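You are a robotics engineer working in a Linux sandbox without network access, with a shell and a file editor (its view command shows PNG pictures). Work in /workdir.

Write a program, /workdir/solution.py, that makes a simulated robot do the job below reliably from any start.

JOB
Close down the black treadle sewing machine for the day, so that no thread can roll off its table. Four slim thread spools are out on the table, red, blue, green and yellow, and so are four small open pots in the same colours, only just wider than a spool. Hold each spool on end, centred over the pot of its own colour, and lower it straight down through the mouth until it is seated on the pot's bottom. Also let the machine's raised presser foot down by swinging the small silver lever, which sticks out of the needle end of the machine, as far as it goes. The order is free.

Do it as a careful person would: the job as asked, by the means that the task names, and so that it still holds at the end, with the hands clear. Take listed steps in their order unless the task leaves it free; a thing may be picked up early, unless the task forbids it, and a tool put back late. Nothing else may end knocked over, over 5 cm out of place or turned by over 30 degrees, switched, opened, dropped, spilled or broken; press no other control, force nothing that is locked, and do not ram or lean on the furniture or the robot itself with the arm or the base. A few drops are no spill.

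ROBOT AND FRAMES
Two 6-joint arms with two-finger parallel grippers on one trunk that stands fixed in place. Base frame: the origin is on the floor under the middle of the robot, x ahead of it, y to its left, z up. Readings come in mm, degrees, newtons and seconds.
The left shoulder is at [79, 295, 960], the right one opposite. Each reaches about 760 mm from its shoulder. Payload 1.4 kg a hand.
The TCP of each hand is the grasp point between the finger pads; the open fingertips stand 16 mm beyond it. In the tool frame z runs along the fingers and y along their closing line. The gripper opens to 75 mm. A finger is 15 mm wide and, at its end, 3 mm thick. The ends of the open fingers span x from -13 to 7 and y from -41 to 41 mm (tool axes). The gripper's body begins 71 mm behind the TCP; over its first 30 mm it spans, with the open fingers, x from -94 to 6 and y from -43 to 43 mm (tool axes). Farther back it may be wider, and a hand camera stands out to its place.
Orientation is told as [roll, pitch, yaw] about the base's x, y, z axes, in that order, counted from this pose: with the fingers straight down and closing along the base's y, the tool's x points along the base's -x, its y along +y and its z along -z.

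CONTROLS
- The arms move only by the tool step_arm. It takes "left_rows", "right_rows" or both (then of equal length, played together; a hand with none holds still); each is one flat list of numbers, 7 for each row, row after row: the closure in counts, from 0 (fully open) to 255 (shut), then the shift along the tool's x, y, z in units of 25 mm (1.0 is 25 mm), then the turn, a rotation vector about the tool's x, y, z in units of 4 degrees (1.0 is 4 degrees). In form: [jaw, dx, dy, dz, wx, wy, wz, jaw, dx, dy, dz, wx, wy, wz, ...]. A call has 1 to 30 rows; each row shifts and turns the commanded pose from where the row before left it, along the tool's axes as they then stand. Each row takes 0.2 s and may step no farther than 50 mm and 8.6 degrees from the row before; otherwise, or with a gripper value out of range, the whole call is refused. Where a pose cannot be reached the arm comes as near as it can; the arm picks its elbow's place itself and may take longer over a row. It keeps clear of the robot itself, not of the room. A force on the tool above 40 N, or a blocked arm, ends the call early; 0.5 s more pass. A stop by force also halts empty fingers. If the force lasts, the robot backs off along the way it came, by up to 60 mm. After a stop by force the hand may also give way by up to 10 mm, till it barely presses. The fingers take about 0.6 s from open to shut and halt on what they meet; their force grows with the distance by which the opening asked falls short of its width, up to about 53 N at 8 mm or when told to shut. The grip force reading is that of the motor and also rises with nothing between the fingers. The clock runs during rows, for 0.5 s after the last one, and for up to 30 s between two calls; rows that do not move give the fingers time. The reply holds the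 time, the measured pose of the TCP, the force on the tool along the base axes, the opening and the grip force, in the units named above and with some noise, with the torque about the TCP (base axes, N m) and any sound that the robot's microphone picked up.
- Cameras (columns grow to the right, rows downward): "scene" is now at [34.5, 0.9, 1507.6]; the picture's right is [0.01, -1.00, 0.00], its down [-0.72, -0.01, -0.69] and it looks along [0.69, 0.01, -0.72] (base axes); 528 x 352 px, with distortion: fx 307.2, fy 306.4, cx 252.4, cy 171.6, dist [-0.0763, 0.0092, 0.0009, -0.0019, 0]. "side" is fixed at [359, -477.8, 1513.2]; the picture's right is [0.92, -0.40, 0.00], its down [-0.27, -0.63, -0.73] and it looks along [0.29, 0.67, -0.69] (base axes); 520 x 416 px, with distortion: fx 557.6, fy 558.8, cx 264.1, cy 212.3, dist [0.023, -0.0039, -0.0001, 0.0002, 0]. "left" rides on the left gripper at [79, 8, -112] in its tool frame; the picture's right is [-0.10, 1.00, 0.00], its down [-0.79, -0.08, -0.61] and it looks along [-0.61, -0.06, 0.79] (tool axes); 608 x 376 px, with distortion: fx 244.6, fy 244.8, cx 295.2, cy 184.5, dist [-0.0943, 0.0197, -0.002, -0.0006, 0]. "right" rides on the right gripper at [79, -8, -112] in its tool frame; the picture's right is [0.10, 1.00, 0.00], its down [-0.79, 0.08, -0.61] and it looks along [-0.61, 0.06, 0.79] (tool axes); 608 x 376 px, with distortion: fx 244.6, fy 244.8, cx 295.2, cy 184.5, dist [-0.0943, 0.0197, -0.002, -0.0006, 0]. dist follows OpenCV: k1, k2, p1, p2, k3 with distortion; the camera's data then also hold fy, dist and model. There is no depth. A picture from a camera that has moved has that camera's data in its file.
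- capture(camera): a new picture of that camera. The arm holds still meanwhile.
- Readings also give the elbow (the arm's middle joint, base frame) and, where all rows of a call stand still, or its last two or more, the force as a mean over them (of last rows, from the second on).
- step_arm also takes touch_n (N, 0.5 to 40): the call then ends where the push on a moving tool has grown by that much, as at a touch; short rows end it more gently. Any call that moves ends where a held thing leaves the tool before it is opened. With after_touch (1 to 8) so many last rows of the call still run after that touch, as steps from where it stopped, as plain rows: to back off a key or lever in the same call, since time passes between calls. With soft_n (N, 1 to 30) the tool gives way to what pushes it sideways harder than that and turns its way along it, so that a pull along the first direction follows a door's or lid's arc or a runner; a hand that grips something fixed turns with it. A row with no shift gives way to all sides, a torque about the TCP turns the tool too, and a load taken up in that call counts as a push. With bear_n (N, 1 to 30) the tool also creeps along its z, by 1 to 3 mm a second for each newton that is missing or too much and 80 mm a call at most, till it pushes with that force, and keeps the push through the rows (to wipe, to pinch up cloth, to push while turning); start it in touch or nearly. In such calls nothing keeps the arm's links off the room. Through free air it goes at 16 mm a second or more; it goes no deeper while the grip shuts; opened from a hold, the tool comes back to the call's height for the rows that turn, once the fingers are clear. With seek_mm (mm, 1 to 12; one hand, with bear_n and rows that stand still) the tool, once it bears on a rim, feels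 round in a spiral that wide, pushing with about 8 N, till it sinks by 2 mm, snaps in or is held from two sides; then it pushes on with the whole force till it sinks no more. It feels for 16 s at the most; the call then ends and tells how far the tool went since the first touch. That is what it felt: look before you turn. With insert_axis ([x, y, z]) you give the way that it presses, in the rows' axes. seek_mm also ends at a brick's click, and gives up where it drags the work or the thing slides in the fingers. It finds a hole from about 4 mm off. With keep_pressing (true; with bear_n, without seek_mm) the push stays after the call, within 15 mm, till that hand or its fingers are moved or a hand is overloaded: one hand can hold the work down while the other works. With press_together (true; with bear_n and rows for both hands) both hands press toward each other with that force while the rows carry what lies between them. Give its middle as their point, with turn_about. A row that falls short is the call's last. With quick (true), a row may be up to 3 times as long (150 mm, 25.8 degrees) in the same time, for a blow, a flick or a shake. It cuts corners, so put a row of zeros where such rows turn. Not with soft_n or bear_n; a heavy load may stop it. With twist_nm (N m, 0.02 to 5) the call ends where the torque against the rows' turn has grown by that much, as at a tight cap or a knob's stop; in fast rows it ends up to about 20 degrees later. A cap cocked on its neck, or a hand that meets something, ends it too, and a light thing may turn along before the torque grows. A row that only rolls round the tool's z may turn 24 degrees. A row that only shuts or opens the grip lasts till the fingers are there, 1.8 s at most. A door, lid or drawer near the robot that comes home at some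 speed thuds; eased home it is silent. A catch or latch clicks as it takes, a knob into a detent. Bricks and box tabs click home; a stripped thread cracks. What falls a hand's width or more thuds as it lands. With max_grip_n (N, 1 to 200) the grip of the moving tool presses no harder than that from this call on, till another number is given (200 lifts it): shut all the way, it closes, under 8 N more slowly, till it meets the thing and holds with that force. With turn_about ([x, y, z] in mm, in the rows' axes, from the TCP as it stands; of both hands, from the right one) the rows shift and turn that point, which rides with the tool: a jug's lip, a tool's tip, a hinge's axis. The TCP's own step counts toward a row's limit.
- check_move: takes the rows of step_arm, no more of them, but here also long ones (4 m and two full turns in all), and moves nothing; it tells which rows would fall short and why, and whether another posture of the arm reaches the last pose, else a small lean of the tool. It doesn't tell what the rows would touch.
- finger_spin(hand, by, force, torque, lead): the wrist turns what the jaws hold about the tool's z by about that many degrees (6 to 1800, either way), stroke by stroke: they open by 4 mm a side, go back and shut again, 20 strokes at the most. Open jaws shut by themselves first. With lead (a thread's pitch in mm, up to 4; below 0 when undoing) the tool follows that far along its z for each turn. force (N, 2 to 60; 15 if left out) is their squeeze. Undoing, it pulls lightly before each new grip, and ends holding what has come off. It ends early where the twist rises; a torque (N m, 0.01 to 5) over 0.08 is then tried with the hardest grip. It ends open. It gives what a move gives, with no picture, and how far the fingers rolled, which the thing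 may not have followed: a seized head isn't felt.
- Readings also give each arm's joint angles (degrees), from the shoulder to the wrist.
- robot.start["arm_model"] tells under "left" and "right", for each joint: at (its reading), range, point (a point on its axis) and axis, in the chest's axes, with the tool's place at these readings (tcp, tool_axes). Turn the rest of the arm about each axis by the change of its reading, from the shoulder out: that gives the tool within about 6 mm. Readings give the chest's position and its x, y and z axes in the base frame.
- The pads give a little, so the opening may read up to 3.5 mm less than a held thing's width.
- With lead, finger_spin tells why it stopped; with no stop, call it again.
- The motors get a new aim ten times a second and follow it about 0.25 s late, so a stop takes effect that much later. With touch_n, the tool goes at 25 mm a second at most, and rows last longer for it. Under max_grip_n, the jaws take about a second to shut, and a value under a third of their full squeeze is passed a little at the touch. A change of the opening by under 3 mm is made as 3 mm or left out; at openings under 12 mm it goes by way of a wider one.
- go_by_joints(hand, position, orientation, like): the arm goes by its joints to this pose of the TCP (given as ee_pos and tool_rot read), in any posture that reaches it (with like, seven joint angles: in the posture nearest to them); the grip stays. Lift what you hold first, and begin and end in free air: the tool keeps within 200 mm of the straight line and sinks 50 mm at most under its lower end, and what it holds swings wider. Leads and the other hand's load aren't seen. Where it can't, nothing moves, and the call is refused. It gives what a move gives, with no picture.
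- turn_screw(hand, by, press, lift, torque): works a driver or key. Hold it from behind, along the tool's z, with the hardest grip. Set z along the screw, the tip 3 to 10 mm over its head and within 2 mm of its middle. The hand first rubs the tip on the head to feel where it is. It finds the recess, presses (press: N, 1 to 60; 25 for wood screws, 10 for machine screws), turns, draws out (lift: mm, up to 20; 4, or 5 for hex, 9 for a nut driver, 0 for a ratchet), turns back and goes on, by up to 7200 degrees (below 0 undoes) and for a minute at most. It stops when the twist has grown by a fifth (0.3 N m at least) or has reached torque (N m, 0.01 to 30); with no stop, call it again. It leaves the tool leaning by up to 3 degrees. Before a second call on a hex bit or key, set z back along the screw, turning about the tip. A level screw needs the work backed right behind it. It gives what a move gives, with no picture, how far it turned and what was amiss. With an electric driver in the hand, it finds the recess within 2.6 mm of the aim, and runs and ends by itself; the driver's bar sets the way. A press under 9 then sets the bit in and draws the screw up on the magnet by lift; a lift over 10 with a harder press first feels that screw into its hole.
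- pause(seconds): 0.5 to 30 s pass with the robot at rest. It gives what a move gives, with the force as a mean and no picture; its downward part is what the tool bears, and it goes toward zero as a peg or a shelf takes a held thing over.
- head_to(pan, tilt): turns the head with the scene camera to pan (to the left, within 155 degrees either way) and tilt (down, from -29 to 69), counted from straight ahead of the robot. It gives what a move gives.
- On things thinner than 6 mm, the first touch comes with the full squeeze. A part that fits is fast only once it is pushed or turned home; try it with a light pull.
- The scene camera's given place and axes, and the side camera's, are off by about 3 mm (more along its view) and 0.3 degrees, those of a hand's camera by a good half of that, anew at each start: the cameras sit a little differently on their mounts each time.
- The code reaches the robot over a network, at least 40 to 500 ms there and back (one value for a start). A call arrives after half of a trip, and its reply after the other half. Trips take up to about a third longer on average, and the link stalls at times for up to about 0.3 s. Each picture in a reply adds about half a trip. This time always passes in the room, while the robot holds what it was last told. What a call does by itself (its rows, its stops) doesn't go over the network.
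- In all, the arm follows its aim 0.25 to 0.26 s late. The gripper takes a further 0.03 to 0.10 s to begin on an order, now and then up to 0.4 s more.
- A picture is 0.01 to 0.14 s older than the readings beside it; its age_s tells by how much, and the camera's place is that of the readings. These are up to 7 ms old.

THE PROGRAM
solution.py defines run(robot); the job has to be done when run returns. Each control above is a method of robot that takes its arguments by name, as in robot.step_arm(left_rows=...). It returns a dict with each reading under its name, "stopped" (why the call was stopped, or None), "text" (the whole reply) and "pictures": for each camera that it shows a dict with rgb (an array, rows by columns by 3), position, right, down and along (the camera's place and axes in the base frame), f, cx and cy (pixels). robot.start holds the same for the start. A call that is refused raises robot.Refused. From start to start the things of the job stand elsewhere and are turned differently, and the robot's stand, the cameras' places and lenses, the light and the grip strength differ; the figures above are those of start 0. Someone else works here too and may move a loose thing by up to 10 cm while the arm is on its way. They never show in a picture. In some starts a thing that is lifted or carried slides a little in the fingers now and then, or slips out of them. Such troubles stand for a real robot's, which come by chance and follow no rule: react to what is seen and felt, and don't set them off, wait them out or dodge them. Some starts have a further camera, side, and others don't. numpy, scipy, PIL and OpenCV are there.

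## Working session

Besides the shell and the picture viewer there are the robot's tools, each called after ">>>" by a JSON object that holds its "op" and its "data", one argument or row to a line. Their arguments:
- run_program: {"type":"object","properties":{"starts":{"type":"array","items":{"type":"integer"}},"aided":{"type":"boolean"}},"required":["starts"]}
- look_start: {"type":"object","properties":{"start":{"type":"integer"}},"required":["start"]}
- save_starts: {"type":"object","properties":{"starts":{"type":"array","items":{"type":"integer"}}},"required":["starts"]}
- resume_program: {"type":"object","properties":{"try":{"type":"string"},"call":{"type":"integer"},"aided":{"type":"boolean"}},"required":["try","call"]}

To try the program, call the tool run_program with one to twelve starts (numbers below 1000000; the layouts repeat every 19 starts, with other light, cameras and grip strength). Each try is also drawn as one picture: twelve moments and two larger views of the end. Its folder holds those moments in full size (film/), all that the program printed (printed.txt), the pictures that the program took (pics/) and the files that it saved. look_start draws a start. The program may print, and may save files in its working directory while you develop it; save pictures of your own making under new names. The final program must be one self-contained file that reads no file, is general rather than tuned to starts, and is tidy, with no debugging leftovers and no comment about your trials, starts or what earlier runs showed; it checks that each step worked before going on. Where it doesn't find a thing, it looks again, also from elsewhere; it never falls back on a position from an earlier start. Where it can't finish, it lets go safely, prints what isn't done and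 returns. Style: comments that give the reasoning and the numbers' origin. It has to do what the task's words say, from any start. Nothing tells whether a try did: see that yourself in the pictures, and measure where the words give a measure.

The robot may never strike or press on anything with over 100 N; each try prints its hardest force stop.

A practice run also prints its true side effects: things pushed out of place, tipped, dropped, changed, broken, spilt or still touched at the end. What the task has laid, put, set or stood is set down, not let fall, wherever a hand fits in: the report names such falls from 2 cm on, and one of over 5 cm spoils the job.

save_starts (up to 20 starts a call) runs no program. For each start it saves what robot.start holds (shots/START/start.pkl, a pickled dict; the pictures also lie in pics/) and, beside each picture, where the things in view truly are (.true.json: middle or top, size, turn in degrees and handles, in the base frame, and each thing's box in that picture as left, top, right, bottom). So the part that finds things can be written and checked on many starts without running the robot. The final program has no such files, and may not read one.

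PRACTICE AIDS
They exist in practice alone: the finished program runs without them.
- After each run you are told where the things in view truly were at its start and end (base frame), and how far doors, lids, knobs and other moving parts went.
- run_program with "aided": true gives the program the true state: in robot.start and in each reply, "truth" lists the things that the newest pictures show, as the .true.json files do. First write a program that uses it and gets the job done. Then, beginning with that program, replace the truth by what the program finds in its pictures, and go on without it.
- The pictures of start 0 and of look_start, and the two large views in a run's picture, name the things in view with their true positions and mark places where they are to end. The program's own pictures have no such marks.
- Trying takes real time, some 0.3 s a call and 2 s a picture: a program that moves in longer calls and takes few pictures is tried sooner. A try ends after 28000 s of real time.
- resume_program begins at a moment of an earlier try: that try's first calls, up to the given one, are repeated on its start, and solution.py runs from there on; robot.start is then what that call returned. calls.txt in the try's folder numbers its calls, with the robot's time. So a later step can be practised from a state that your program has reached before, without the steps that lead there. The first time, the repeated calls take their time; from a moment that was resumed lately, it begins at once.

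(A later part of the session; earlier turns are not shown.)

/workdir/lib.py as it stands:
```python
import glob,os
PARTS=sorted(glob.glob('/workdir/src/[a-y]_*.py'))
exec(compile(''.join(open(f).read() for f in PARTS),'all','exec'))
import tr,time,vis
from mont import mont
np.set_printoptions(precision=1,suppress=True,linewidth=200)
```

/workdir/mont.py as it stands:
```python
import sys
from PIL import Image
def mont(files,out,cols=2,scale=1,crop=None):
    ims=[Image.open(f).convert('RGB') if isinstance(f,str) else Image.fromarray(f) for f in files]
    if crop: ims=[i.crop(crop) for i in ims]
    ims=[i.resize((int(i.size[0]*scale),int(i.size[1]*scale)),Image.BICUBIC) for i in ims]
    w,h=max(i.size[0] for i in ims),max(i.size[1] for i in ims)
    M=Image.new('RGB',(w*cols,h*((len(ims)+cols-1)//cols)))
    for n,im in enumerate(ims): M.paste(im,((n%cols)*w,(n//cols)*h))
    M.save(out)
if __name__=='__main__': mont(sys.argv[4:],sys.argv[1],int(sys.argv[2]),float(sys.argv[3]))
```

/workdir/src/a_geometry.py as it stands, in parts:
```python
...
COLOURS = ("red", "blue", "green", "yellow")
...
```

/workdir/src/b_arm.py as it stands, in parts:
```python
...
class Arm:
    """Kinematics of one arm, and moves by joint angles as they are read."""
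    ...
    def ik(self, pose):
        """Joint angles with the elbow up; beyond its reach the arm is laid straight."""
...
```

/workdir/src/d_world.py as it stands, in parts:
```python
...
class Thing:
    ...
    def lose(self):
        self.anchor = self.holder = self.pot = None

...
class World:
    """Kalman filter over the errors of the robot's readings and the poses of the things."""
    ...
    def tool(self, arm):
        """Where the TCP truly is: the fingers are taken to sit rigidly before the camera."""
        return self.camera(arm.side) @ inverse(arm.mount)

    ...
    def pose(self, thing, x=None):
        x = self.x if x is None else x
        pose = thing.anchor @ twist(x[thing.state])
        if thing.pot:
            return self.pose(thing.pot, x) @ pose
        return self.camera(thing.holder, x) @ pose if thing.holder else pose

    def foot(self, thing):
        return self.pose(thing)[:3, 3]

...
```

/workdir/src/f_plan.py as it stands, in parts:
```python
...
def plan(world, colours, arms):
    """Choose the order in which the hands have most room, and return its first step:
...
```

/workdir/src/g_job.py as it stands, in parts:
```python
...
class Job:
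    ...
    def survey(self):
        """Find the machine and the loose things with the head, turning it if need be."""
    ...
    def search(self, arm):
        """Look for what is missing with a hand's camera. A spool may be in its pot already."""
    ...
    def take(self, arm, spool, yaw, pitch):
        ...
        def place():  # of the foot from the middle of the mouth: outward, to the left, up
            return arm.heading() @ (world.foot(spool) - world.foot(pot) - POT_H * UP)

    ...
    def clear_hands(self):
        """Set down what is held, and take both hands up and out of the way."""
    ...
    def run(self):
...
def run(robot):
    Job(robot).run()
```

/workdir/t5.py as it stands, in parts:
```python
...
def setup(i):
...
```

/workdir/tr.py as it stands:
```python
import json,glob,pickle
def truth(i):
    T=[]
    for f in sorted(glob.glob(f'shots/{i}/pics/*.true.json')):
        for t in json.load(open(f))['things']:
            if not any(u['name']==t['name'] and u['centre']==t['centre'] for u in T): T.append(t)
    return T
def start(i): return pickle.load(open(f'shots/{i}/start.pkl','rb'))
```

```bash
cd /workdir && cat > mock.py <<'E'
# crude mock: perfect arms, perfect sight; only to catch Python errors and route failures
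from t5 import *
import lib
class Rb:
    class Refused(Exception): pass
    def head_to(s,**k): return {}
def make(i):
    rb=Rb(); rb.start=tr.start(i); job=Job(rb); w0=setup(i); w=job.world
    job.sim=0
    def send(self,aims,**o):
        job.sim+=0.2*len(aims)+0.6
        self.command=aims[-1]; self.q=aims[-1]-self.lead.mean(0)
        if o.get('max_grip_n'): self.opening=15.5 if w.tool(self)[2,3]>828 else 23.
        elif self.jaw<255: self.opening=75*(1-self.jaw/255)
        if self.opening==15.5:
            self.sounds='click'
            if job.lever<1: self.q=self.stop
            self.stop=self.q
    def go(self,pose): self.q=self.ik(pose); self.command=self.q+self.lead.mean(0); job.sim+=1
    Arm.send,Arm.go,Arm.hear=send,go,lambda s,r:r
    def look(self,name): job.sim+=0.4; self.name=name; return set(self.things)|{self.machine},set()
    World.look=look; World.capture=lambda s,n:None
    lib.find_machine=lambda w:w0.pose(w0.machine); lib.find_jar=lambda w:w0.jar
    def ft(w):
        for c in COLOURS:
            for a,b in((w.spools[c],w0.spools[c]),(w.pots[c],w0.pots[c])):
                if a.anchor is None: w.place(a,w0.pose(b),w.STANDING)
    lib.find_things=ft
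    return job
if __name__=='__main__':
  for i in map(int,sys.argv[1:]):
    job=make(i); t0=time.time(); job.run(); print(i,'sim',round(job.sim),job.tries,job.lever,'%.0fs'%(time.time()-t0))
  job=make(i); job.clear_hands(); job.survey(); w=job.world
  c,arm,p,y,_=plan(w,['blue'],list(job.arms.values())); job.eyes=[arm.side]; job.take(arm,w.spools[c],y,p); f=w.foot(w.spools[c]); job.clear_hands(); print('set down',f,w.foot(w.spools[c]))
  w.spools[c].lose(); [job.search(a) for a in job.arms.values()]; print('search ok')
E
OMP_NUM_THREADS=1 python3 mock.py 0 10 12 6 2>&1 | tail -30
```

```text
0 sim 349 {'red': 1, 'blue': 1, 'green': 1, 'yellow': 1} -15.0 9s
10 sim 353 {'red': 1, 'blue': 1, 'green': 1, 'yellow': 1} -15.0 11s
12 sim 359 {'red': 1, 'blue': 1, 'green': 1, 'yellow': 1} -15.0 10s
6 sim 330 {'red': 1, 'blue': 1, 'green': 1, 'yellow': 1} -15.0 8s
set down [577.  95. 822.] [577.  95. 760.]
search ok
```

>>> {"op": "run_program", "data": {
  "starts": [40,41,42,43,44,45,46,47,48,49,50,51],
  "aided": true
}}

```text
start 40: the program ran to its end; ended at 405 s after 231 calls; force stops 0; side effects: none; picture: runs/016_start40/film.png
truly, at the start (base frame, mm): thread spool middle [490.0, 193.0, 788.0], turned -165.0 degrees; bead pot middle [463.0, 117.0, 779.0], turned -174.0 degrees; thread spool middle [559.0, 140.0, 788.0], turned 7.0 degrees; bead pot middle [495.0, 57.0, 779.0], turned -45.0 degrees; thread spool middle [639.0, 33.0, 788.0], turned 30.0 degrees; bead pot middle [579.0, 8.0, 779.0], turned 42.0 degrees; thread spool middle [665.0, -61.0, 788.0], turned 41.0 degrees; bead pot middle [721.0, -83.0, 779.0], turned 156.0 degrees; treadle machine foot lever middle [687.0, 194.0, 847.0], turned to 50.0 degrees (shut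 0.0, open 50.0); red sash middle [254.0, 347.0, 727.0], its own corners [[176.0, 344.0, 605.0], [292.0, 226.0, 761.0], [386.0, 294.0, 762.0], [258.0, 421.0, 627.0]], 54% lying open; tied bundle middle [436.0, 461.0, 798.0], turned -45.0 degrees; treadle machine needle bar middle [718.0, 173.0, 881.0], slid to 0.0 (shut 0.0, open 28.0); rag ball middle [709.0, 328.0, 799.0], turned -45.0 degrees
truly, at the end (base frame, mm): thread spool middle [458.0, 120.0, 792.0], turned -168.0 degrees; bead pot middle [458.0, 120.0, 779.0], turned -170.0 degrees; thread spool middle [492.0, 57.0, 792.0], turned 1.0 degrees; bead pot middle [492.0, 58.0, 779.0], turned -41.0 degrees; thread spool middle [571.0, 13.0, 792.0], turned 36.0 degrees; bead pot middle [570.0, 14.0, 779.0], turned 46.0 degrees; thread spool middle [713.0, -86.0, 792.0], turned 25.0 degrees; bead pot middle [712.0, -86.0, 779.0], turned 160.0 degrees; treadle machine foot lever middle [681.0, 189.0, 884.0], turned to 2.0 degrees (shut 0.0, open 50.0); tied bundle middle [436.0, 461.0, 798.0], turned -45.0 degrees; red sash middle [254.0, 347.0, 727.0], its own corners [[176.0, 344.0, 605.0], [292.0, 226.0, 761.0], [386.0, 294.0, 762.0], [258.0, 421.0, 627.0]], 54% lying open; pattern box middle [618.0, 519.0, 812.0], turned -45.0 degrees
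truly, parts that move: treadle machine foot lever turns from 0 (shut) to 50 (open) degrees: 50 at the start, 1.9 to 50 on the way, 2 at the end; treadle machine needle bar slides from 0 (shut) to 28 (open) mm: 0 at the start, 0 to 0 on the way, 0 at the end; treadle machine presser foot slides from 0 (shut) to 12 (open) mm: 11.5 at the start, 0.4 to 11.5 on the way, 0.5 at the end; treadle machine stitch dial turns from 0 (shut) to 140 (open) degrees: 0 at the start, 0 to 0 on the way, 0 at the end

start 41: the program ran to its end; ended at 429 s after 237 calls; force stops 0; side effects: none; picture: runs/016_start41/film.png
truly, at the start (base frame, mm): thread spool middle [520.0, 102.0, 788.0], turned -114.0 degrees; bead pot middle [477.0, 62.0, 779.0], turned -56.0 degrees; thread spool middle [559.0, 50.0, 788.0], turned -45.0 degrees; bead pot middle [518.0, -25.0, 779.0], turned 156.0 degrees; thread spool middle [609.0, 22.0, 788.0], turned -1.0 degrees; bead pot middle [559.0, -78.0, 779.0], turned -45.0 degrees; thread spool middle [699.0, -99.0, 788.0], turned -40.0 degrees; bead pot middle [603.0, -114.0, 779.0], turned -75.0 degrees; treadle machine foot lever middle [687.0, 124.0, 847.0], turned to 50.0 degrees (shut 0.0, open 50.0); tied bundle middle [436.0, 390.0, 798.0], turned -45.0 degrees; red sash middle [254.0, 277.0, 727.0], its own corners [[176.0, 273.0, 605.0], [292.0, 156.0, 761.0], [386.0, 224.0, 762.0], [258.0, 350.0, 627.0]], 54% lying open; pattern box middle [618.0, 449.0, 812.0], turned -45.0 degrees
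truly, at the end (base frame, mm): thread spool middle [470.0, 65.0, 792.0], turned -130.0 degrees; bead pot middle [469.0, 65.0, 779.0], turned -61.0 degrees; thread spool middle [512.0, -22.0, 792.0], turned -52.0 degrees; bead pot middle [513.0, -21.0, 779.0], turned 159.0 degrees; thread spool middle [553.0, -73.0, 792.0], turned 12.0 degrees; bead pot middle [553.0, -72.0, 779.0], turned -47.0 degrees; thread spool middle [599.0, -114.0, 792.0], turned -60.0 degrees; bead pot middle [598.0, -114.0, 779.0], turned -78.0 degrees; treadle machine foot lever middle [681.0, 118.0, 885.0], turned to 0.0 degrees (shut 0.0, open 50.0); tied bundle middle [436.0, 390.0, 798.0], turned -45.0 degrees; red sash middle [254.0, 277.0, 727.0], its own corners [[176.0, 273.0, 605.0], [292.0, 156.0, 761.0], [386.0, 224.0, 762.0], [258.0, 350.0, 627.0]], 54% lying open; pattern box middle [618.0, 449.0, 812.0], turned -45.0 degrees
truly, parts that move: treadle machine foot lever turns from 0 (shut) to 50 (open) degrees: 50 at the start, -0 to 50 on the way, 0 at the end; treadle machine needle bar slides from 0 (shut) to 28 (open) mm: 0 at the start, 0 to 0 on the way, 0 at the end; treadle machine presser foot slides from 0 (shut) to 12 (open) mm: 11.5 at the start, 0 to 11.5 on the way, 0 at the end; treadle machine stitch dial turns from 0 (shut) to 140 (open) degrees: 0 at the start, 0 to 0 on the way, 0 at the end

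start 42: the program ran to its end; ended at 461 s after 257 calls; force stops 0; side effects: none; picture: runs/016_start42/film.png
truly, at the start (base frame, mm): thread spool middle [539.0, 93.0, 788.0], turned 163.0 degrees; bead pot middle [479.0, 65.0, 779.0], turned -138.0 degrees; thread spool middle [629.0, -3.0, 788.0], turned 48.0 degrees; bead pot middle [547.0, -46.0, 779.0], turned 37.0 degrees; thread spool middle [677.0, -56.0, 788.0], turned -70.0 degrees; bead pot middle [630.0, -99.0, 779.0], turned -53.0 degrees; thread spool middle [709.0, -88.0, 788.0], turned 144.0 degrees; bead pot middle [682.0, -179.0, 779.0], turned 156.0 degrees; treadle machine foot lever middle [722.0, 88.0, 847.0], turned to 50.0 degrees (shut 0.0, open 50.0); red sash middle [289.0, 241.0, 727.0], its own corners [[211.0, 238.0, 605.0], [327.0, 120.0, 761.0], [421.0, 188.0, 762.0], [294.0, 315.0, 627.0]], 54% lying open; tied bundle middle [471.0, 355.0, 798.0], turned -45.0 degrees
truly, at the end (base frame, mm): thread spool middle [475.0, 67.0, 792.0], turned 152.0 degrees; bead pot middle [475.0, 67.0, 779.0], turned -138.0 degrees; thread spool middle [538.0, -50.0, 792.0], turned 47.0 degrees; bead pot middle [538.0, -50.0, 779.0], turned 42.0 degrees; thread spool middle [626.0, -102.0, 792.0], turned -82.0 degrees; bead pot middle [625.0, -102.0, 779.0], turned -57.0 degrees; thread spool middle [676.0, -179.0, 792.0], turned 132.0 degrees; bead pot middle [675.0, -179.0, 779.0], turned 160.0 degrees; treadle machine foot lever middle [717.0, 83.0, 885.0], turned to 0.0 degrees (shut 0.0, open 50.0); tied bundle middle [471.0, 355.0, 798.0], turned -45.0 degrees; red sash middle [289.0, 241.0, 727.0], its own corners [[211.0, 238.0, 605.0], [327.0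, 120.0, 761.0], [421.0, 188.0, 762.0], [294.0, 315.0, 627.0]], 54% lying open
truly, parts that move: treadle machine foot lever turns from 0 (shut) to 50 (open) degrees: 50 at the start, 0 to 50 on the way, 0 at the end; treadle machine needle bar slides from 0 (shut) to 28 (open) mm: 0 at the start, 0 to 0 on the way, 0 at the end; treadle machine presser foot slides from 0 (shut) to 12 (open) mm: 11.5 at the start, 0 to 11.5 on the way, 0 at the end; treadle machine stitch dial turns from 0 (shut) to 140 (open) degrees: 0 at the start, 0 to 0 on the way, 0 at the end
the lever has slipped out of the fingers

start 43: the program ran to its end; ended at 434 s after 228 calls; force stops 0; side effects: none; picture: runs/016_start43/film.png
truly, at the start (base frame, mm): thread spool middle [457.0, 185.0, 788.0], turned 90.0 degrees; bead pot middle [410.0, 133.0, 779.0], turned -87.0 degrees; thread spool middle [576.0, 125.0, 788.0], turned 33.0 degrees; bead pot middle [516.0, 94.0, 779.0], turned -47.0 degrees; thread spool middle [626.0, 43.0, 788.0], turned 11.0 degrees; bead pot middle [553.0, 36.0, 779.0], turned -94.0 degrees; thread spool middle [667.0, -33.0, 788.0], turned -87.0 degrees; bead pot middle [677.0, -107.0, 779.0], turned 148.0 degrees; treadle machine foot lever middle [686.0, 194.0, 847.0], turned to 50.0 degrees (shut 0.0, open 50.0); tied bundle middle [436.0, 461.0, 798.0], turned -45.0 degrees; red sash middle [254.0, 347.0, 727.0], its own corners [[176.0, 344.0, 605.0], [292.0, 226.0, 761.0], [386.0, 294.0, 762.0], [258.0, 421.0, 627.0]], 54% lying open; pattern box middle [618.0, 519.0, 812.0], turned -45.0 degrees
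truly, at the end (base frame, mm): thread spool middle [405.0, 134.0, 792.0], turned 78.0 degrees; bead pot middle [404.0, 134.0, 779.0], turned -83.0 degrees; thread spool middle [514.0, 94.0, 792.0], turned 25.0 degrees; bead pot middle [514.0, 94.0, 779.0], turned -52.0 degrees; thread spool middle [546.0, 37.0, 792.0], turned 17.0 degrees; bead pot middle [546.0, 38.0, 779.0], turned -99.0 degrees; thread spool middle [670.0, -110.0, 792.0], turned -103.0 degrees; bead pot middle [670.0, -110.0, 779.0], turned 145.0 degrees; treadle machine foot lever middle [681.0, 189.0, 885.0], turned to 0.0 degrees (shut 0.0, open 50.0); tied bundle middle [436.0, 461.0, 798.0], turned -45.0 degrees; red sash middle [254.0, 347.0, 727.0], its own corners [[176.0, 344.0, 605.0], [292.0, 226.0, 761.0], [386.0, 294.0, 762.0], [258.0, 421.0, 627.0]], 54% lying open; pattern box middle [618.0, 519.0, 812.0], turned -45.0 degrees
truly, parts that move: treadle machine foot lever turns from 0 (shut) to 50 (open) degrees: 50 at the start, -0 to 50 on the way, 0 at the end; treadle machine needle bar slides from 0 (shut) to 28 (open) mm: 0 at the start, 0 to 0 on the way, 0 at the end; treadle machine presser foot slides from 0 (shut) to 12 (open) mm: 11.5 at the start, 0 to 11.5 on the way, 0 at the end; treadle machine stitch dial turns from 0 (shut) to 140 (open) degrees: 0 at the start, 0 to 0 on the way, 0 at the end

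start 44: the program ran to its end; ended at 466 s after 227 calls; force stops 0; side effects: none; picture: runs/016_start44/film.png
truly, at the start (base frame, mm): thread spool middle [472.0, 190.0, 788.0], turned 123.0 degrees; bead pot middle [416.0, 130.0, 779.0], turned 161.0 degrees; thread spool middle [577.0, 95.0, 788.0], turned 170.0 degrees; bead pot middle [512.0, 65.0, 779.0], turned 14.0 degrees; thread spool middle [628.0, 41.0, 788.0], turned 120.0 degrees; bead pot middle [571.0, -17.0, 779.0], turned 90.0 degrees; thread spool middle [719.0, -23.0, 788.0], turned 177.0 degrees; bead pot middle [699.0, -75.0, 779.0], turned -64.0 degrees; treadle machine foot lever middle [686.0, 194.0, 847.0], turned to 50.0 degrees (shut 0.0, open 50.0); tied bundle middle [436.0, 461.0, 798.0], turned -45.0 degrees; red sash middle [254.0, 347.0, 727.0], its own corners [[176.0, 344.0, 605.0], [292.0, 226.0, 761.0], [386.0, 294.0, 762.0], [258.0, 421.0, 627.0]], 54% lying open; pattern box middle [618.0, 519.0, 812.0], turned -45.0 degrees
truly, at the end (base frame, mm): thread spool middle [416.0, 129.0, 792.0], turned 116.0 degrees; bead pot middle [415.0, 130.0, 779.0], turned 157.0 degrees; thread spool middle [508.0, 69.0, 792.0], turned 163.0 degrees; bead pot middle [507.0, 70.0, 779.0], turned 17.0 degrees; thread spool middle [569.0, -15.0, 792.0], turned 112.0 degrees; bead pot middle [569.0, -15.0, 779.0], turned 95.0 degrees; thread spool middle [690.0, -81.0, 792.0], turned 157.0 degrees; bead pot middle [690.0, -80.0, 779.0], turned -68.0 degrees; treadle machine foot lever middle [681.0, 189.0, 885.0], turned to 1.1 degrees (shut 0.0, open 50.0); tied bundle middle [436.0, 461.0, 798.0], turned -45.0 degrees; red sash middle [254.0, 347.0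, 727.0], its own corners [[176.0, 344.0, 605.0], [292.0, 226.0, 761.0], [386.0, 294.0, 762.0], [258.0, 421.0, 627.0]], 54% lying open; pattern box middle [618.0, 519.0, 812.0], turned -45.0 degrees
truly, parts that move: treadle machine foot lever turns from 0 (shut) to 50 (open) degrees: 50 at the start, 1.1 to 50 on the way, 1.1 at the end; treadle machine needle bar slides from 0 (shut) to 28 (open) mm: 0 at the start, 0 to 0 on the way, 0 at the end; treadle machine presser foot slides from 0 (shut) to 12 (open) mm: 11.5 at the start, 0.3 to 11.5 on the way, 0.3 at the end; treadle machine stitch dial turns from 0 (shut) to 140 (open) degrees: 0 at the start, 0 to 0 on the way, 0 at the end

start 45: the program ran to its end; ended at 539 s after 254 calls; force stops 0; side effects: none; picture: runs/016_start45/film.png
truly, at the start (base frame, mm): thread spool middle [507.0, 148.0, 788.0], turned 174.0 degrees; bead pot middle [438.0, 156.0, 779.0], turned 176.0 degrees; thread spool middle [571.0, 113.0, 788.0], turned -75.0 degrees; bead pot middle [528.0, 62.0, 779.0], turned -123.0 degrees; thread spool middle [619.0, 83.0, 788.0], turned 163.0 degrees; bead pot middle [591.0, 40.0, 779.0], turned 25.0 degrees; thread spool middle [687.0, -21.0, 788.0], turned -158.0 degrees; bead pot middle [680.0, -107.0, 779.0], turned 95.0 degrees; treadle machine foot lever middle [687.0, 194.0, 847.0], turned to 50.0 degrees (shut 0.0, open 50.0); red sash middle [254.0, 347.0, 727.0], its own corners [[176.0, 344.0, 605.0], [292.0, 226.0, 761.0], [386.0, 294.0, 762.0], [258.0, 421.0, 627.0]], 54% lying open; tied bundle middle [436.0, 461.0, 798.0], turned -45.0 degrees
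truly, at the end (base frame, mm): thread spool middle [436.0, 155.0, 792.0], turned 171.0 degrees; bead pot middle [436.0, 155.0, 779.0], turned 172.0 degrees; thread spool middle [526.0, 66.0, 792.0], turned -87.0 degrees; bead pot middle [526.0, 66.0, 779.0], turned -120.0 degrees; thread spool middle [583.0, 41.0, 792.0], turned -175.0 degrees; bead pot middle [583.0, 41.0, 779.0], turned 23.0 degrees; thread spool middle [668.0, -107.0, 792.0], turned -171.0 degrees; bead pot middle [668.0, -107.0, 779.0], turned 98.0 degrees; treadle machine foot lever middle [687.0, 194.0, 847.0], turned to 50.0 degrees (shut 0.0, open 50.0); tied bundle middle [436.0, 461.0, 798.0], turned -45.0 degrees; red sash middle [254.0, 347.0, 727.0], its own corners [[176.0, 344.0, 605.0], [292.0, 226.0, 761.0], [386.0, 294.0, 762.0], [258.0, 421.0, 627.0]], 54% lying open
truly, parts that move: treadle machine foot lever turns from 0 (shut) to 50 (open) degrees: 50 at the start, 50 to 50 on the way, 50 at the end; treadle machine needle bar slides from 0 (shut) to 28 (open) mm: 0 at the start, 0 to 0 on the way, 0 at the end; treadle machine presser foot slides from 0 (shut) to 12 (open) mm: 11.5 at the start, 11.5 to 11.5 on the way, 11.5 at the end; treadle machine stitch dial turns from 0 (shut) to 140 (open) degrees: 0 at the start, 0 to 0 on the way, 0 at the end
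the fingers shut to 0 mm on the lever
the fingers shut to 0 mm on the lever
the fingers shut to 0 mm on the lever
Not done: the presser foot is not down.

start 46: the program ran to its end; ended at 386 s after 248 calls; force stops 0; side effects: none; picture: runs/016_start46/film.png
truly, at the start (base frame, mm): thread spool middle [463.0, 166.0, 788.0], turned 158.0 degrees; bead pot middle [433.0, 106.0, 779.0], turned -79.0 degrees; thread spool middle [581.0, 106.0, 788.0], turned 28.0 degrees; bead pot middle [525.0, 55.0, 779.0], turned 26.0 degrees; thread spool middle [622.0, 57.0, 788.0], turned -45.0 degrees; bead pot middle [575.0, 19.0, 779.0], turned 171.0 degrees; thread spool middle [672.0, 31.0, 788.0], turned 50.0 degrees; bead pot middle [692.0, -78.0, 779.0], turned -49.0 degrees; treadle machine foot lever middle [686.0, 194.0, 847.0], turned to 50.0 degrees (shut 0.0, open 50.0); red sash middle [254.0, 347.0, 727.0], its own corners [[176.0, 344.0, 605.0], [292.0, 226.0, 761.0], [386.0, 294.0, 762.0], [258.0, 421.0, 627.0]], 54% lying open; tied bundle middle [436.0, 461.0, 798.0], turned -45.0 degrees; treadle machine needle bar middle [718.0, 173.0, 881.0], slid to 0.0 (shut 0.0, open 28.0); rag ball middle [709.0, 328.0, 799.0], turned -45.0 degrees
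truly, at the end (base frame, mm): thread spool middle [430.0, 108.0, 792.0], turned 146.0 degrees; bead pot middle [429.0, 108.0, 779.0], turned -81.0 degrees; thread spool middle [525.0, 58.0, 792.0], turned 17.0 degrees; bead pot middle [525.0, 58.0, 779.0], turned 27.0 degrees; thread spool middle [570.0, 24.0, 792.0], turned -35.0 degrees; bead pot middle [569.0, 24.0, 779.0], turned 173.0 degrees; thread spool middle [681.0, -81.0, 792.0], turned 45.0 degrees; bead pot middle [681.0, -81.0, 779.0], turned -43.0 degrees; treadle machine foot lever middle [681.0, 189.0, 885.0], turned to 0.0 degrees (shut 0.0, open 50.0); tied bundle middle [436.0, 461.0, 798.0], turned -45.0 degrees; red sash middle [254.0, 347.0, 727.0], its own corners [[176.0, 344.0, 605.0], [292.0, 226.0, 761.0], [386.0, 294.0, 762.0], [258.0, 421.0, 627.0]], 54% lying open; pattern box middle [618.0, 519.0, 812.0], turned -45.0 degrees
truly, parts that move: treadle machine foot lever turns from 0 (shut) to 50 (open) degrees: 50 at the start, 0 to 50 on the way, 0 at the end; treadle machine needle bar slides from 0 (shut) to 28 (open) mm: 0 at the start, 0 to 0 on the way, 0 at the end; treadle machine presser foot slides from 0 (shut) to 12 (open) mm: 11.5 at the start, 0 to 11.5 on the way, 0 at the end; treadle machine stitch dial turns from 0 (shut) to 140 (open) degrees: 0 at the start, 0 to 0 on the way, 0 at the end

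start 47: the program ran to its end; ended at 4 s after 13 calls; force stops 0; side effects: none; picture: runs/016_start47/film.png
truly, at the start (base frame, mm): thread spool middle [506.0, 192.0, 788.0], turned 74.0 degrees; bead pot middle [458.0, 120.0, 779.0], turned 101.0 degrees; thread spool middle [569.0, 93.0, 788.0], turned 26.0 degrees; bead pot middle [508.0, 81.0, 779.0], turned 94.0 degrees; thread spool middle [622.0, 57.0, 788.0], turned -45.0 degrees; bead pot middle [593.0, 16.0, 779.0], turned -9.0 degrees; thread spool middle [693.0, -115.0, 788.0], turned -167.0 degrees; bead pot middle [653.0, -71.0, 779.0], turned -68.0 degrees; treadle machine foot lever middle [687.0, 194.0, 847.0], turned to 50.0 degrees (shut 0.0, open 50.0); tied bundle middle [436.0, 461.0, 798.0], turned -45.0 degrees; red sash middle [254.0, 347.0, 727.0], its own corners [[176.0, 344.0, 605.0], [292.0, 226.0, 761.0], [386.0, 294.0, 762.0], [258.0, 421.0, 627.0]], 54% lying open; pattern box middle [618.0, 519.0, 812.0], turned -45.0 degrees
truly, at the end (base frame, mm): thread spool middle [506.0, 192.0, 788.0], turned 74.0 degrees; bead pot middle [458.0, 120.0, 779.0], turned 101.0 degrees; thread spool middle [569.0, 93.0, 788.0], turned 26.0 degrees; bead pot middle [508.0, 81.0, 779.0], turned 94.0 degrees; thread spool middle [622.0, 57.0, 788.0], turned -45.0 degrees; bead pot middle [593.0, 16.0, 779.0], turned -9.0 degrees; thread spool middle [693.0, -115.0, 788.0], turned -167.0 degrees; bead pot middle [653.0, -71.0, 779.0], turned -68.0 degrees; treadle machine foot lever middle [687.0, 194.0, 847.0], turned to 50.0 degrees (shut 0.0, open 50.0); tied bundle middle [436.0, 461.0, 798.0], turned -45.0 degrees; red sash middle [254.0, 347.0, 727.0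], its own corners [[176.0, 344.0, 605.0], [292.0, 226.0, 761.0], [386.0, 294.0, 762.0], [258.0, 421.0, 627.0]], 54% lying open; pattern box middle [618.0, 519.0, 812.0], turned -45.0 degrees
truly, parts that move: treadle machine foot lever turns from 0 (shut) to 50 (open) degrees: 50 at the start, 50 to 50 on the way, 50 at the end
-1 is not a number from 0 to 255
-1 is not a number from 0 to 255
-1 is not a number from 0 to 255
-1 is not a number from 0 to 255
-1 is not a number from 0 to 255
-1 is not a number from 0 to 255
-1 is not a number from 0 to 255
-1 is not a number from 0 to 255
-1 is not a number from 0 to 255
-1 is not a number from 0 to 255
-1 is not a number from 0 to 255
-1 is not a number from 0 to 255
-1 is not a number from 0 to 255
Not done: the red spool is not seen in its pot.
Not done: the blue spool is not seen in its pot.
Not done: the green spool is not seen in its pot.
Not done: the yellow spool is not seen in its pot.
Not done: the presser foot is not down.

start 48: the program ran to its end; ended at 401 s after 230 calls; force stops 0; side effects: none; picture: runs/016_start48/film.png
truly, at the start (base frame, mm): thread spool middle [499.0, 105.0, 788.0], turned 46.0 degrees; bead pot middle [507.0, 50.0, 779.0], turned 121.0 degrees; thread spool middle [581.0, 2.0, 788.0], turned 135.0 degrees; bead pot middle [505.0, -15.0, 779.0], turned -58.0 degrees; thread spool middle [574.0, -121.0, 788.0], turned -44.0 degrees; bead pot middle [489.0, -83.0, 779.0], turned -10.0 degrees; thread spool middle [564.0, -199.0, 788.0], turned 49.0 degrees; bead pot middle [476.0, -211.0, 779.0], turned 18.0 degrees; treadle machine foot lever middle [723.0, -48.0, 847.0], turned to 50.0 degrees (shut 0.0, open 50.0); thread cop middle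 [509.0, -368.0, 921.0], turned -90.0 degrees; thread cop middle [510.0, -363.0, 876.0], turned -90.0 degrees; thread cop middle [554.0, -346.0, 921.0], turned -90.0 degrees; thread cop middle [511.0, -359.0, 831.0], turned -90.0 degrees; thread cop middle [558.0, -348.0, 876.0], turned -90.0 degrees; tall plastic jar middle [538.0, -370.0, 887.0], turned -90.0 degrees; thread cop middle [551.0, -396.0, 921.0], turned -90.0 degrees
truly, at the end (base frame, mm): thread spool middle [495.0, 57.0, 792.0], turned 77.0 degrees; bead pot middle [495.0, 57.0, 779.0], turned 113.0 degrees; thread spool middle [502.0, -11.0, 792.0], turned 127.0 degrees; bead pot middle [502.0, -11.0, 779.0], turned -56.0 degrees; thread spool middle [481.0, -86.0, 792.0], turned -38.0 degrees; bead pot middle [480.0, -86.0, 779.0], turned -10.0 degrees; thread spool middle [468.0, -214.0, 792.0], turned 49.0 degrees; bead pot middle [468.0, -213.0, 779.0], turned 21.0 degrees; treadle machine foot lever middle [715.0, -48.0, 884.0], turned to 1.9 degrees (shut 0.0, open 50.0); thread cop middle [509.0, -368.0, 921.0], turned -90.0 degrees; thread cop middle [510.0, -363.0, 876.0], turned -90.0 degrees; thread cop middle [554.0, -346.0, 921.0], turned -90.0 degrees; thread cop middle [551.0, -396.0, 921.0], turned -90.0 degrees; thread cop middle [511.0, -359.0, 831.0], turned -90.0 degrees; tall plastic jar middle [538.0, -370.0, 887.0], turned -90.0 degrees; thread cop middle [546.0, -397.0, 876.0], turned -90.0 degrees
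truly, parts that move: treadle machine foot lever turns from 0 (shut) to 50 (open) degrees: 50 at the start, -0 to 50 on the way, 1.9 at the end; treadle machine needle bar slides from 0 (shut) to 28 (open) mm: 0 at the start, 0 to 0 on the way, 0 at the end; treadle machine presser foot slides from 0 (shut) to 12 (open) mm: 11.5 at the start, 0 to 11.5 on the way, 0.4 at the end; treadle machine stitch dial turns from 0 (shut) to 140 (open) degrees: 0 at the start, 0 to 0 on the way, 0 at the end

start 49: the program ran to its end; ended at 430 s after 228 calls; force stops 0; side effects: none; picture: runs/016_start49/film.png
truly, at the start (base frame, mm): thread spool middle [474.0, 135.0, 788.0], turned -116.0 degrees; bead pot middle [457.0, 65.0, 779.0], turned -48.0 degrees; thread spool middle [587.0, 38.0, 788.0], turned -69.0 degrees; bead pot middle [496.0, 2.0, 779.0], turned -45.0 degrees; thread spool middle [608.0, -23.0, 788.0], turned -140.0 degrees; bead pot middle [540.0, -35.0, 779.0], turned 72.0 degrees; thread spool middle [690.0, -109.0, 788.0], turned 52.0 degrees; bead pot middle [642.0, -134.0, 779.0], turned -80.0 degrees; treadle machine foot lever middle [687.0, 123.0, 847.0], turned to 50.0 degrees (shut 0.0, open 50.0); red sash middle [254.0, 276.0, 727.0], its own corners [[176.0, 273.0, 605.0], [292.0, 155.0, 761.0], [386.0, 223.0, 762.0], [258.0, 350.0, 627.0]], 54% lying open; tied bundle middle [436.0, 390.0, 798.0], turned -45.0 degrees; treadle machine needle bar middle [718.0, 102.0, 881.0], slid to 0.0 (shut 0.0, open 28.0)
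truly, at the end (base frame, mm): thread spool middle [453.0, 69.0, 792.0], turned -132.0 degrees; bead pot middle [453.0, 69.0, 779.0], turned -41.0 degrees; thread spool middle [495.0, 7.0, 792.0], turned -82.0 degrees; bead pot middle [494.0, 7.0, 779.0], turned -47.0 degrees; thread spool middle [536.0, -40.0, 792.0], turned -168.0 degrees; bead pot middle [536.0, -41.0, 779.0], turned 71.0 degrees; thread spool middle [636.0, -135.0, 792.0], turned 61.0 degrees; bead pot middle [635.0, -136.0, 779.0], turned -76.0 degrees; treadle machine foot lever middle [681.0, 118.0, 885.0], turned to 0.0 degrees (shut 0.0, open 50.0); tied bundle middle [436.0, 390.0, 798.0], turned -45.0 degrees; red sash middle [254.0, 276.0, 727.0], its own corners [[176.0, 273.0, 605.0], [292.0, 155.0, 761.0], [386.0, 223.0, 762.0], [258.0, 350.0, 627.0]], 54% lying open; pattern box middle [618.0, 448.0, 812.0], turned -45.0 degrees
truly, parts that move: treadle machine foot lever turns from 0 (shut) to 50 (open) degrees: 50 at the start, -0 to 50 on the way, 0 at the end; treadle machine needle bar slides from 0 (shut) to 28 (open) mm: 0 at the start, 0 to 0 on the way, 0 at the end; treadle machine presser foot slides from 0 (shut) to 12 (open) mm: 11.5 at the start, 0 to 11.5 on the way, 0 at the end; treadle machine stitch dial turns from 0 (shut) to 140 (open) degrees: 0 at the start, 0 to 0 on the way, 0 at the end

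start 50: the program ran to its end; ended at 522 s after 256 calls; force stops 0; side effects: none; picture: runs/016_start50/film.png
truly, at the start (base frame, mm): thread spool middle [592.0, 94.0, 788.0], turned -15.0 degrees; bead pot middle [513.0, 110.0, 779.0], turned -142.0 degrees; thread spool middle [585.0, 18.0, 788.0], turned -13.0 degrees; bead pot middle [476.0, 15.0, 779.0], turned 2.0 degrees; thread spool middle [587.0, -124.0, 788.0], turned 40.0 degrees; bead pot middle [510.0, -87.0, 779.0], turned -99.0 degrees; thread spool middle [550.0, -223.0, 788.0], turned -145.0 degrees; bead pot middle [494.0, -205.0, 779.0], turned -67.0 degrees; treadle machine foot lever middle [723.0, -48.0, 847.0], turned to 50.0 degrees (shut 0.0, open 50.0); thread cop middle [509.0, -368.0, 921.0], turned -90.0 degrees; thread cop middle [510.0, -363.0, 876.0], turned -90.0 degrees; thread cop middle [554.0, -346.0, 921.0], turned -90.0 degrees; thread cop middle [511.0, -359.0, 831.0], turned -90.0 degrees; tall plastic jar middle [538.0, -370.0, 887.0], turned -90.0 degrees; thread cop middle [558.0, -348.0, 876.0], turned -90.0 degrees; thread cop middle [551.0, -396.0, 921.0], turned -90.0 degrees
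truly, at the end (base frame, mm): thread spool middle [507.0, 113.0, 792.0], turned -19.0 degrees; bead pot middle [507.0, 113.0, 779.0], turned -147.0 degrees; thread spool middle [473.0, 16.0, 792.0], turned -19.0 degrees; bead pot middle [473.0, 16.0, 779.0], turned -3.0 degrees; thread spool middle [502.0, -91.0, 792.0], turned 46.0 degrees; bead pot middle [502.0, -91.0, 779.0], turned -93.0 degrees; thread spool middle [500.0, -203.0, 792.0], turned -143.0 degrees; bead pot middle [500.0, -204.0, 779.0], turned -60.0 degrees; treadle machine foot lever middle [714.0, -48.0, 879.0], turned to 8.2 degrees (shut 0.0, open 50.0); thread cop middle [509.0, -368.0, 921.0], turned -90.0 degrees; thread cop middle [510.0, -363.0, 876.0], turned -90.0 degrees; thread cop middle [554.0, -346.0, 921.0], turned -90.0 degrees; thread cop middle [551.0, -396.0, 921.0], turned -90.0 degrees; thread cop middle [511.0, -359.0, 831.0], turned -90.0 degrees; tall plastic jar middle [538.0, -370.0, 887.0], turned -90.0 degrees; thread cop middle [546.0, -397.0, 876.0], turned -90.0 degrees
truly, parts that move: treadle machine foot lever turns from 0 (shut) to 50 (open) degrees: 50 at the start, 6.2 to 50 on the way, 8.2 at the end; treadle machine needle bar slides from 0 (shut) to 28 (open) mm: 0 at the start, 0 to 0 on the way, 0 at the end; treadle machine presser foot slides from 0 (shut) to 12 (open) mm: 11.5 at the start, 1.4 to 11.5 on the way, 1.9 at the end; treadle machine stitch dial turns from 0 (shut) to 140 (open) degrees: 0 at the start, 0 to 0 on the way, 0 at the end

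start 51: the program ran to its end; ended at 392 s after 241 calls; force stops 0; side effects: none; picture: runs/016_start51/film.png
truly, at the start (base frame, mm): thread spool middle [460.0, 115.0, 788.0], turned -171.0 degrees; bead pot middle [476.0, 56.0, 779.0], turned -159.0 degrees; thread spool middle [571.0, 38.0, 788.0], turned 152.0 degrees; bead pot middle [488.0, -17.0, 779.0], turned 78.0 degrees; thread spool middle [633.0, -19.0, 788.0], turned -24.0 degrees; bead pot middle [578.0, -70.0, 779.0], turned -84.0 degrees; thread spool middle [701.0, -85.0, 788.0], turned 46.0 degrees; bead pot middle [722.0, -133.0, 779.0], turned -13.0 degrees; treadle machine foot lever middle [687.0, 124.0, 847.0], turned to 50.0 degrees (shut 0.0, open 50.0); red sash middle [254.0, 277.0, 727.0], its own corners [[176.0, 273.0, 605.0], [292.0, 156.0, 761.0], [386.0, 224.0, 762.0], [258.0, 350.0, 627.0]], 54% lying open; tied bundle middle [436.0, 390.0, 798.0], turned -45.0 degrees; treadle machine needle bar middle [718.0, 103.0, 881.0], slid to 0.0 (shut 0.0, open 28.0)
truly, at the end (base frame, mm): thread spool middle [468.0, 61.0, 792.0], turned -163.0 degrees; bead pot middle [467.0, 61.0, 779.0], turned -160.0 degrees; thread spool middle [480.0, -11.0, 792.0], turned 141.0 degrees; bead pot middle [480.0, -11.0, 779.0], turned 81.0 degrees; thread spool middle [572.0, -73.0, 792.0], turned -21.0 degrees; bead pot middle [572.0, -73.0, 779.0], turned -82.0 degrees; thread spool middle [712.0, -137.0, 792.0], turned 37.0 degrees; bead pot middle [712.0, -137.0, 779.0], turned -4.0 degrees; treadle machine foot lever middle [681.0, 118.0, 885.0], turned to 0.7 degrees (shut 0.0, open 50.0); tied bundle middle [436.0, 390.0, 798.0], turned -45.0 degrees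; red sash middle [254.0, 277.0, 727.0], its own corners [[176.0, 273.0, 605.0], [292.0, 156.0, 761.0], [386.0, 224.0, 762.0], [258.0, 350.0, 627.0]], 54% lying open; pattern box middle [618.0, 449.0, 812.0], turned -45.0 degrees
truly, parts that move: treadle machine foot lever turns from 0 (shut) to 50 (open) degrees: 50 at the start, 0.6 to 50 on the way, 0.7 at the end; treadle machine needle bar slides from 0 (shut) to 28 (open) mm: 0 at the start, 0 to 0 on the way, 0 at the end; treadle machine presser foot slides from 0 (shut) to 12 (open) mm: 11.5 at the start, 0.1 to 11.5 on the way, 0.2 at the end; treadle machine stitch dial turns from 0 (shut) to 140 (open) degrees: 0 at the start, 0 to 0 on the way, 0 at the end
```

```bash
cd /workdir; for s in 40 41 42 43 44 46 48 49 50 51; do echo "## $s"; sed -n '/lower_foot/,$p' runs/016_start$s/trace.txt | grep -E "lever [-0-9]|max_grip|click|stopped|TROUB" | grep -v head | sed -E 's/ +/ /g; s/F \[[^]]*\]//; s/step //; s/t[0-9]+ \[[^]]*\]//; s/stopped in row ([0-9]+).*(lever|heard)/BLOCK\1 \2/; s/\{.*\}/GRIP/; s/heard: //' | awk '{$1="";$2="";printf "%s |",$0} END{print ""}' | sed 's/  */ /g; s/ w / /g; s/lever /L/g; s/ est /\//g' | cut -c1-700; done; grep -h WALL runs/016*/trace.txt | cut -c1-30 | tr '\n' ' '
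```

```text
## 40
 7 GRIP 15.5 26.0 L48.8/50.0 | 6 15.5 25.9 L37.5/50.0 | 6 14.8 27.0 L26.2/38.0 | 6 14.0 23.8 L15.8/26.5 | 6 13.2 24.8 L6.2/15.5 | 6 13.0 27.5 click L2.0/5.5 | 6 13.0 27.4 L1.9/1.5 | 6 13.0 26.7 L2.0/1.5 | 3 26.0 0.1 L2.0/2.0 | 24 26.0 0.1 L2.0/2.0 | 3 44.0 0.1 L2.0/2.0 | 3 44.0 0.1 L2.0/2.0 | L 0 44.0 0.1 L2.0/2.0 | 30 44.0 0.0 L2.0/2.0 | 16 44.0 0.0 L2.0/2.0 |
## 41
 7 GRIP 15.4 24.3 | 6 14.4 26.4 L38.7/50.0 | 6 13.4 24.3 L27.4/37.0 | 6 12.8 23.8 L16.8/25.5 | 6 12.2 25.4 L7.0/14.5 | 6 11.8 24.6 L4.2/4.5 | 6 11.8 24.5 L2.4/1.5 | 6 11.8 26.2 click L0.4/-1.5 | 6 11.5 25.5 L-0.0/-4.0 | 6 11.5 25.6 L0.0/-5.0 | 3 25.6 0.3 L-0.0/-2.0 | 24 25.6 0.1 L0.0/-2.0 | 3 44.5 0.1 L0.0/-2.0 | 3 44.2 0.1 L0.0/-2.0 | L 0 44.5 0.1 L0.0/-2.0 | 30 44.5 0.2 L0.0/-2.0 | 20 44.5 0.1 L0.0/-2.0 |
## 42
 7 GRIP 11.5 24.6 | 6 10.5 25.2 L37.6/50.0 | 6 9.8 27.2 L26.7/35.5 | 6 9.4 25.2 L18.2/24.0 | 6 9.4 24.5 L10.1/15.0 | 6 9.1 34.5 L7.8/6.0 | 6 9.1 33.6 L5.4/3.5 | 6 8.8 32.7 BLOCK6 L3.2/0.5 | 6 8.4 31.6 click L0.4/0.0 | 6 7.7 27.9 BLOCK6 L2.2/-6.5 | 6 0.0 34.2 BLOCK6 L9.2/-1.5 | swing_Lthe Lhas slipped out of the fingers | 3 25.9 0.2 L9.2/-1.5 | 24 25.9 0.0 L9.2/-1.5 | lower_foot the Lhas slipped out of the fingers | 3 44.1 0.1 L9.2/-1.5 | 3 43.8 0.0 L9.2/-1.5 | L 0 44.1 0.0 L9.2/-1.5 | 30 44.1 0.0 L9.2/-1.5 | 20 44.1 0.1 L9.2/-1.5 | 3 29.0 0.0 L9.2/-1.5 | L 0 29.0 0.2 L9.2/-1.5 | 30 29.0 0.2 L9.2/-1.5 | 19 29.0 0.0 L9.2/-1.5 | 14 29.0 0.1 L9.2/-1.5 | 11 29.0 0.4 L8.8/-1.5 | 7 GRIP 11.5 24.9 c
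## 43
 7 GRIP 14.0 26.1 | 6 13.2 25.7 L38.3/50.0 | 6 12.4 25.1 L26.3/36.0 | 6 11.8 25.6 L14.8/23.5 | 6 11.0 25.4 L4.0/11.5 | 6 11.0 25.1 L3.6/0.5 | 6 11.0 24.8 L2.3/0.0 | 6 11.0 24.1 click L-0.0/-2.0 | 6 10.8 24.4 L-0.0/-5.0 | 6 10.8 24.1 L-0.0/-5.5 | 3 25.8 0.1 L0.0/-2.5 | 24 25.8 0.0 L0.0/-2.5 | 3 43.8 0.1 L0.0/-2.5 | 3 44.4 0.1 L0.0/-2.5 | L 0 43.8 0.0 L0.0/-2.5 | 30 43.8 0.1 L0.0/-2.5 | 18 43.8 0.1 L0.0/-2.5 |
## 44
 7 GRIP 15.5 28.0 | 6 15.7 28.8 L37.6/50.0 | 6 15.4 27.5 L24.6/36.0 | 6 15.2 26.0 L13.0/24.0 | 6 14.6 28.1 click L1.4/11.5 | 6 14.6 28.3 L1.2/0.0 | 6 14.6 28.5 L1.1/0.0 | 3 25.6 0.1 L1.1/0.5 | 24 25.6 0.0 L1.1/0.5 | 3 44.6 0.0 L1.1/0.5 | 3 43.8 0.1 L1.1/0.5 | L 0 44.6 0.1 L1.1/0.5 | 30 44.6 0.1 L1.1/0.5 | 17 44.6 0.0 L1.1/0.5 |
## 46
 7 GRIP 13.0 24.1 | 6 12.2 23.9 L37.4/50.0 | 6 11.4 24.3 L25.8/36.5 | 6 11.0 25.9 L15.3/24.5 | 6 10.6 26.7 L5.8/14.0 | 6 10.4 26.0 L3.2/4.0 | 6 10.3 26.5 click L1.5/1.0 | 6 10.3 25.7 L0.6/-1.5 | 6 10.3 25.8 L0.4/-2.5 | 3 26.3 0.0 L0.2/-1.0 | 24 26.3 0.1 L0.0/-1.0 | 3 44.3 0.0 L0.0/-1.0 | 3 44.2 0.0 L0.0/-1.0 | L 0 44.3 0.1 L0.0/-1.0 | 30 44.3 0.1 L0.0/-1.0 | 17 44.3 0.1 L0.0/-1.0 |
## 48
 7 GRIP 15.3 24.0 | 6 13.4 26.4 L39.1/50.0 | 6 12.5 25.2 L28.4/37.0 | 6 11.8 25.6 L20.2/26.5 | 6 11.2 26.4 L13.6/18.5 | 6 10.8 24.6 L5.9/12.0 | 6 10.9 24.7 L2.7/4.0 | 6 11.1 26.2 click L0.2/0.5 | 6 11.1 26.0 L-0.0/-2.5 | 6 10.6 26.9 L2.8/-2.5 | 3 25.6 0.1 L2.5/2.0 | 24 25.6 0.0 L1.9/2.0 | 3 44.7 0.1 L1.9/2.0 | 3 44.7 0.1 L1.9/2.0 | L 0 44.7 0.0 L1.9/2.0 | 30 44.7 0.1 L1.9/2.0 | 16 44.7 0.1 L1.9/2.0 |
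## 49
 7 GRIP 13.4 27.4 | 6 12.7 23.4 L38.5/50.0 | 6 12.0 25.3 L25.5/35.0 | 6 11.4 27.8 L14.5/21.5 | 6 10.9 23.9 L4.7/10.0 | 6 10.8 23.9 L3.9/-1.0 | 6 10.7 27.9 click L1.8/-1.5 | 6 10.5 27.4 L0.4/-4.5 | 6 10.5 27.5 L-0.0/-6.0 | 3 25.6 0.3 L-0.0/-4.5 | 24 25.5 0.1 L0.0/-4.5 | 3 44.5 0.1 L0.0/-4.5 | 3 43.8 0.0 L0.0/-4.5 | L 0 44.5 0.1 L0.0/-4.5 | 30 44.5 0.1 L0.0/-4.5 | 20 44.5 0.1 L0.0/-4.5 |
## 50
 7 GRIP 17.3 28.5 | 6 17.3 27.4 L39.3/50.0 | 6 17.3 26.7 L28.6/35.5 | 6 16.7 24.2 L19.1/25.0 | 6 16.7 28.2 L13.0/15.5 | 6 16.7 29.3 L8.2/9.0 | 6 16.7 28.3 BLOCK6 L7.9/3.0 | 6 16.3 27.4 BLOCK6 L7.7/6.0 | 6 16.3 27.3 BLOCK6 L6.2/6.0 | 6 16.7 29.3 L9.8/4.5 | 3 25.8 0.1 L8.8/7.0 | 24 25.8 0.0 L8.2/7.0 | 3 43.9 0.0 L8.2/7.0 | 3 43.9 0.0 L8.2/7.0 | L 0 43.9 0.1 L8.2/7.0 | 30 43.9 0.2 L8.2/7.0 | 16 43.9 0.1 L8.2/7.0 |
## 51
 7 GRIP 14.0 27.0 | 6 13.5 25.7 L38.7/50.0 | 6 13.0 24.1 L29.1/38.0 | 6 12.5 25.1 L19.5/28.0 | 6 12.0 25.5 L10.7/18.0 | 6 11.8 24.3 L4.7/9.0 | 6 11.5 24.7 L3.3/2.5 | 6 11.5 24.2 click L1.8/0.5 | 6 11.5 24.1 L0.6/-2.0 | 6 11.5 23.8 L0.7/-3.0 | 3 25.5 0.1 L0.7/-0.5 | 24 25.5 0.1 L0.7/-0.5 | 3 44.5 0.0 L0.7/-0.5 | 3 44.0 0.1 L0.7/-0.5 | L 0 44.5 0.0 L0.7/-0.5 | 30 44.5 0.1 L0.7/-0.5 | 19 44.5 0.0 L0.7/-0.5 |
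WALL 1445 cpu 34 {'step_arm':  WALL 1525 cpu 38 {'step_arm':  WALL 1636 cpu 39 {'step_arm':  WALL 1448 cpu 33 {'step_arm':  WALL 1559 cpu 31 {'step_arm':  WALL 1691 cpu 36 {'step_arm':  WALL 1428 cpu 38 {'step_arm':  WALL 1 cpu 0 {} WALL 1368 cpu 36 {'step_arm':  WALL 1457 cpu 35 {'step_arm':  WALL 1780 cpu 40 {'step_arm':  WALL 1386 cpu 36 {'step_arm':  
```

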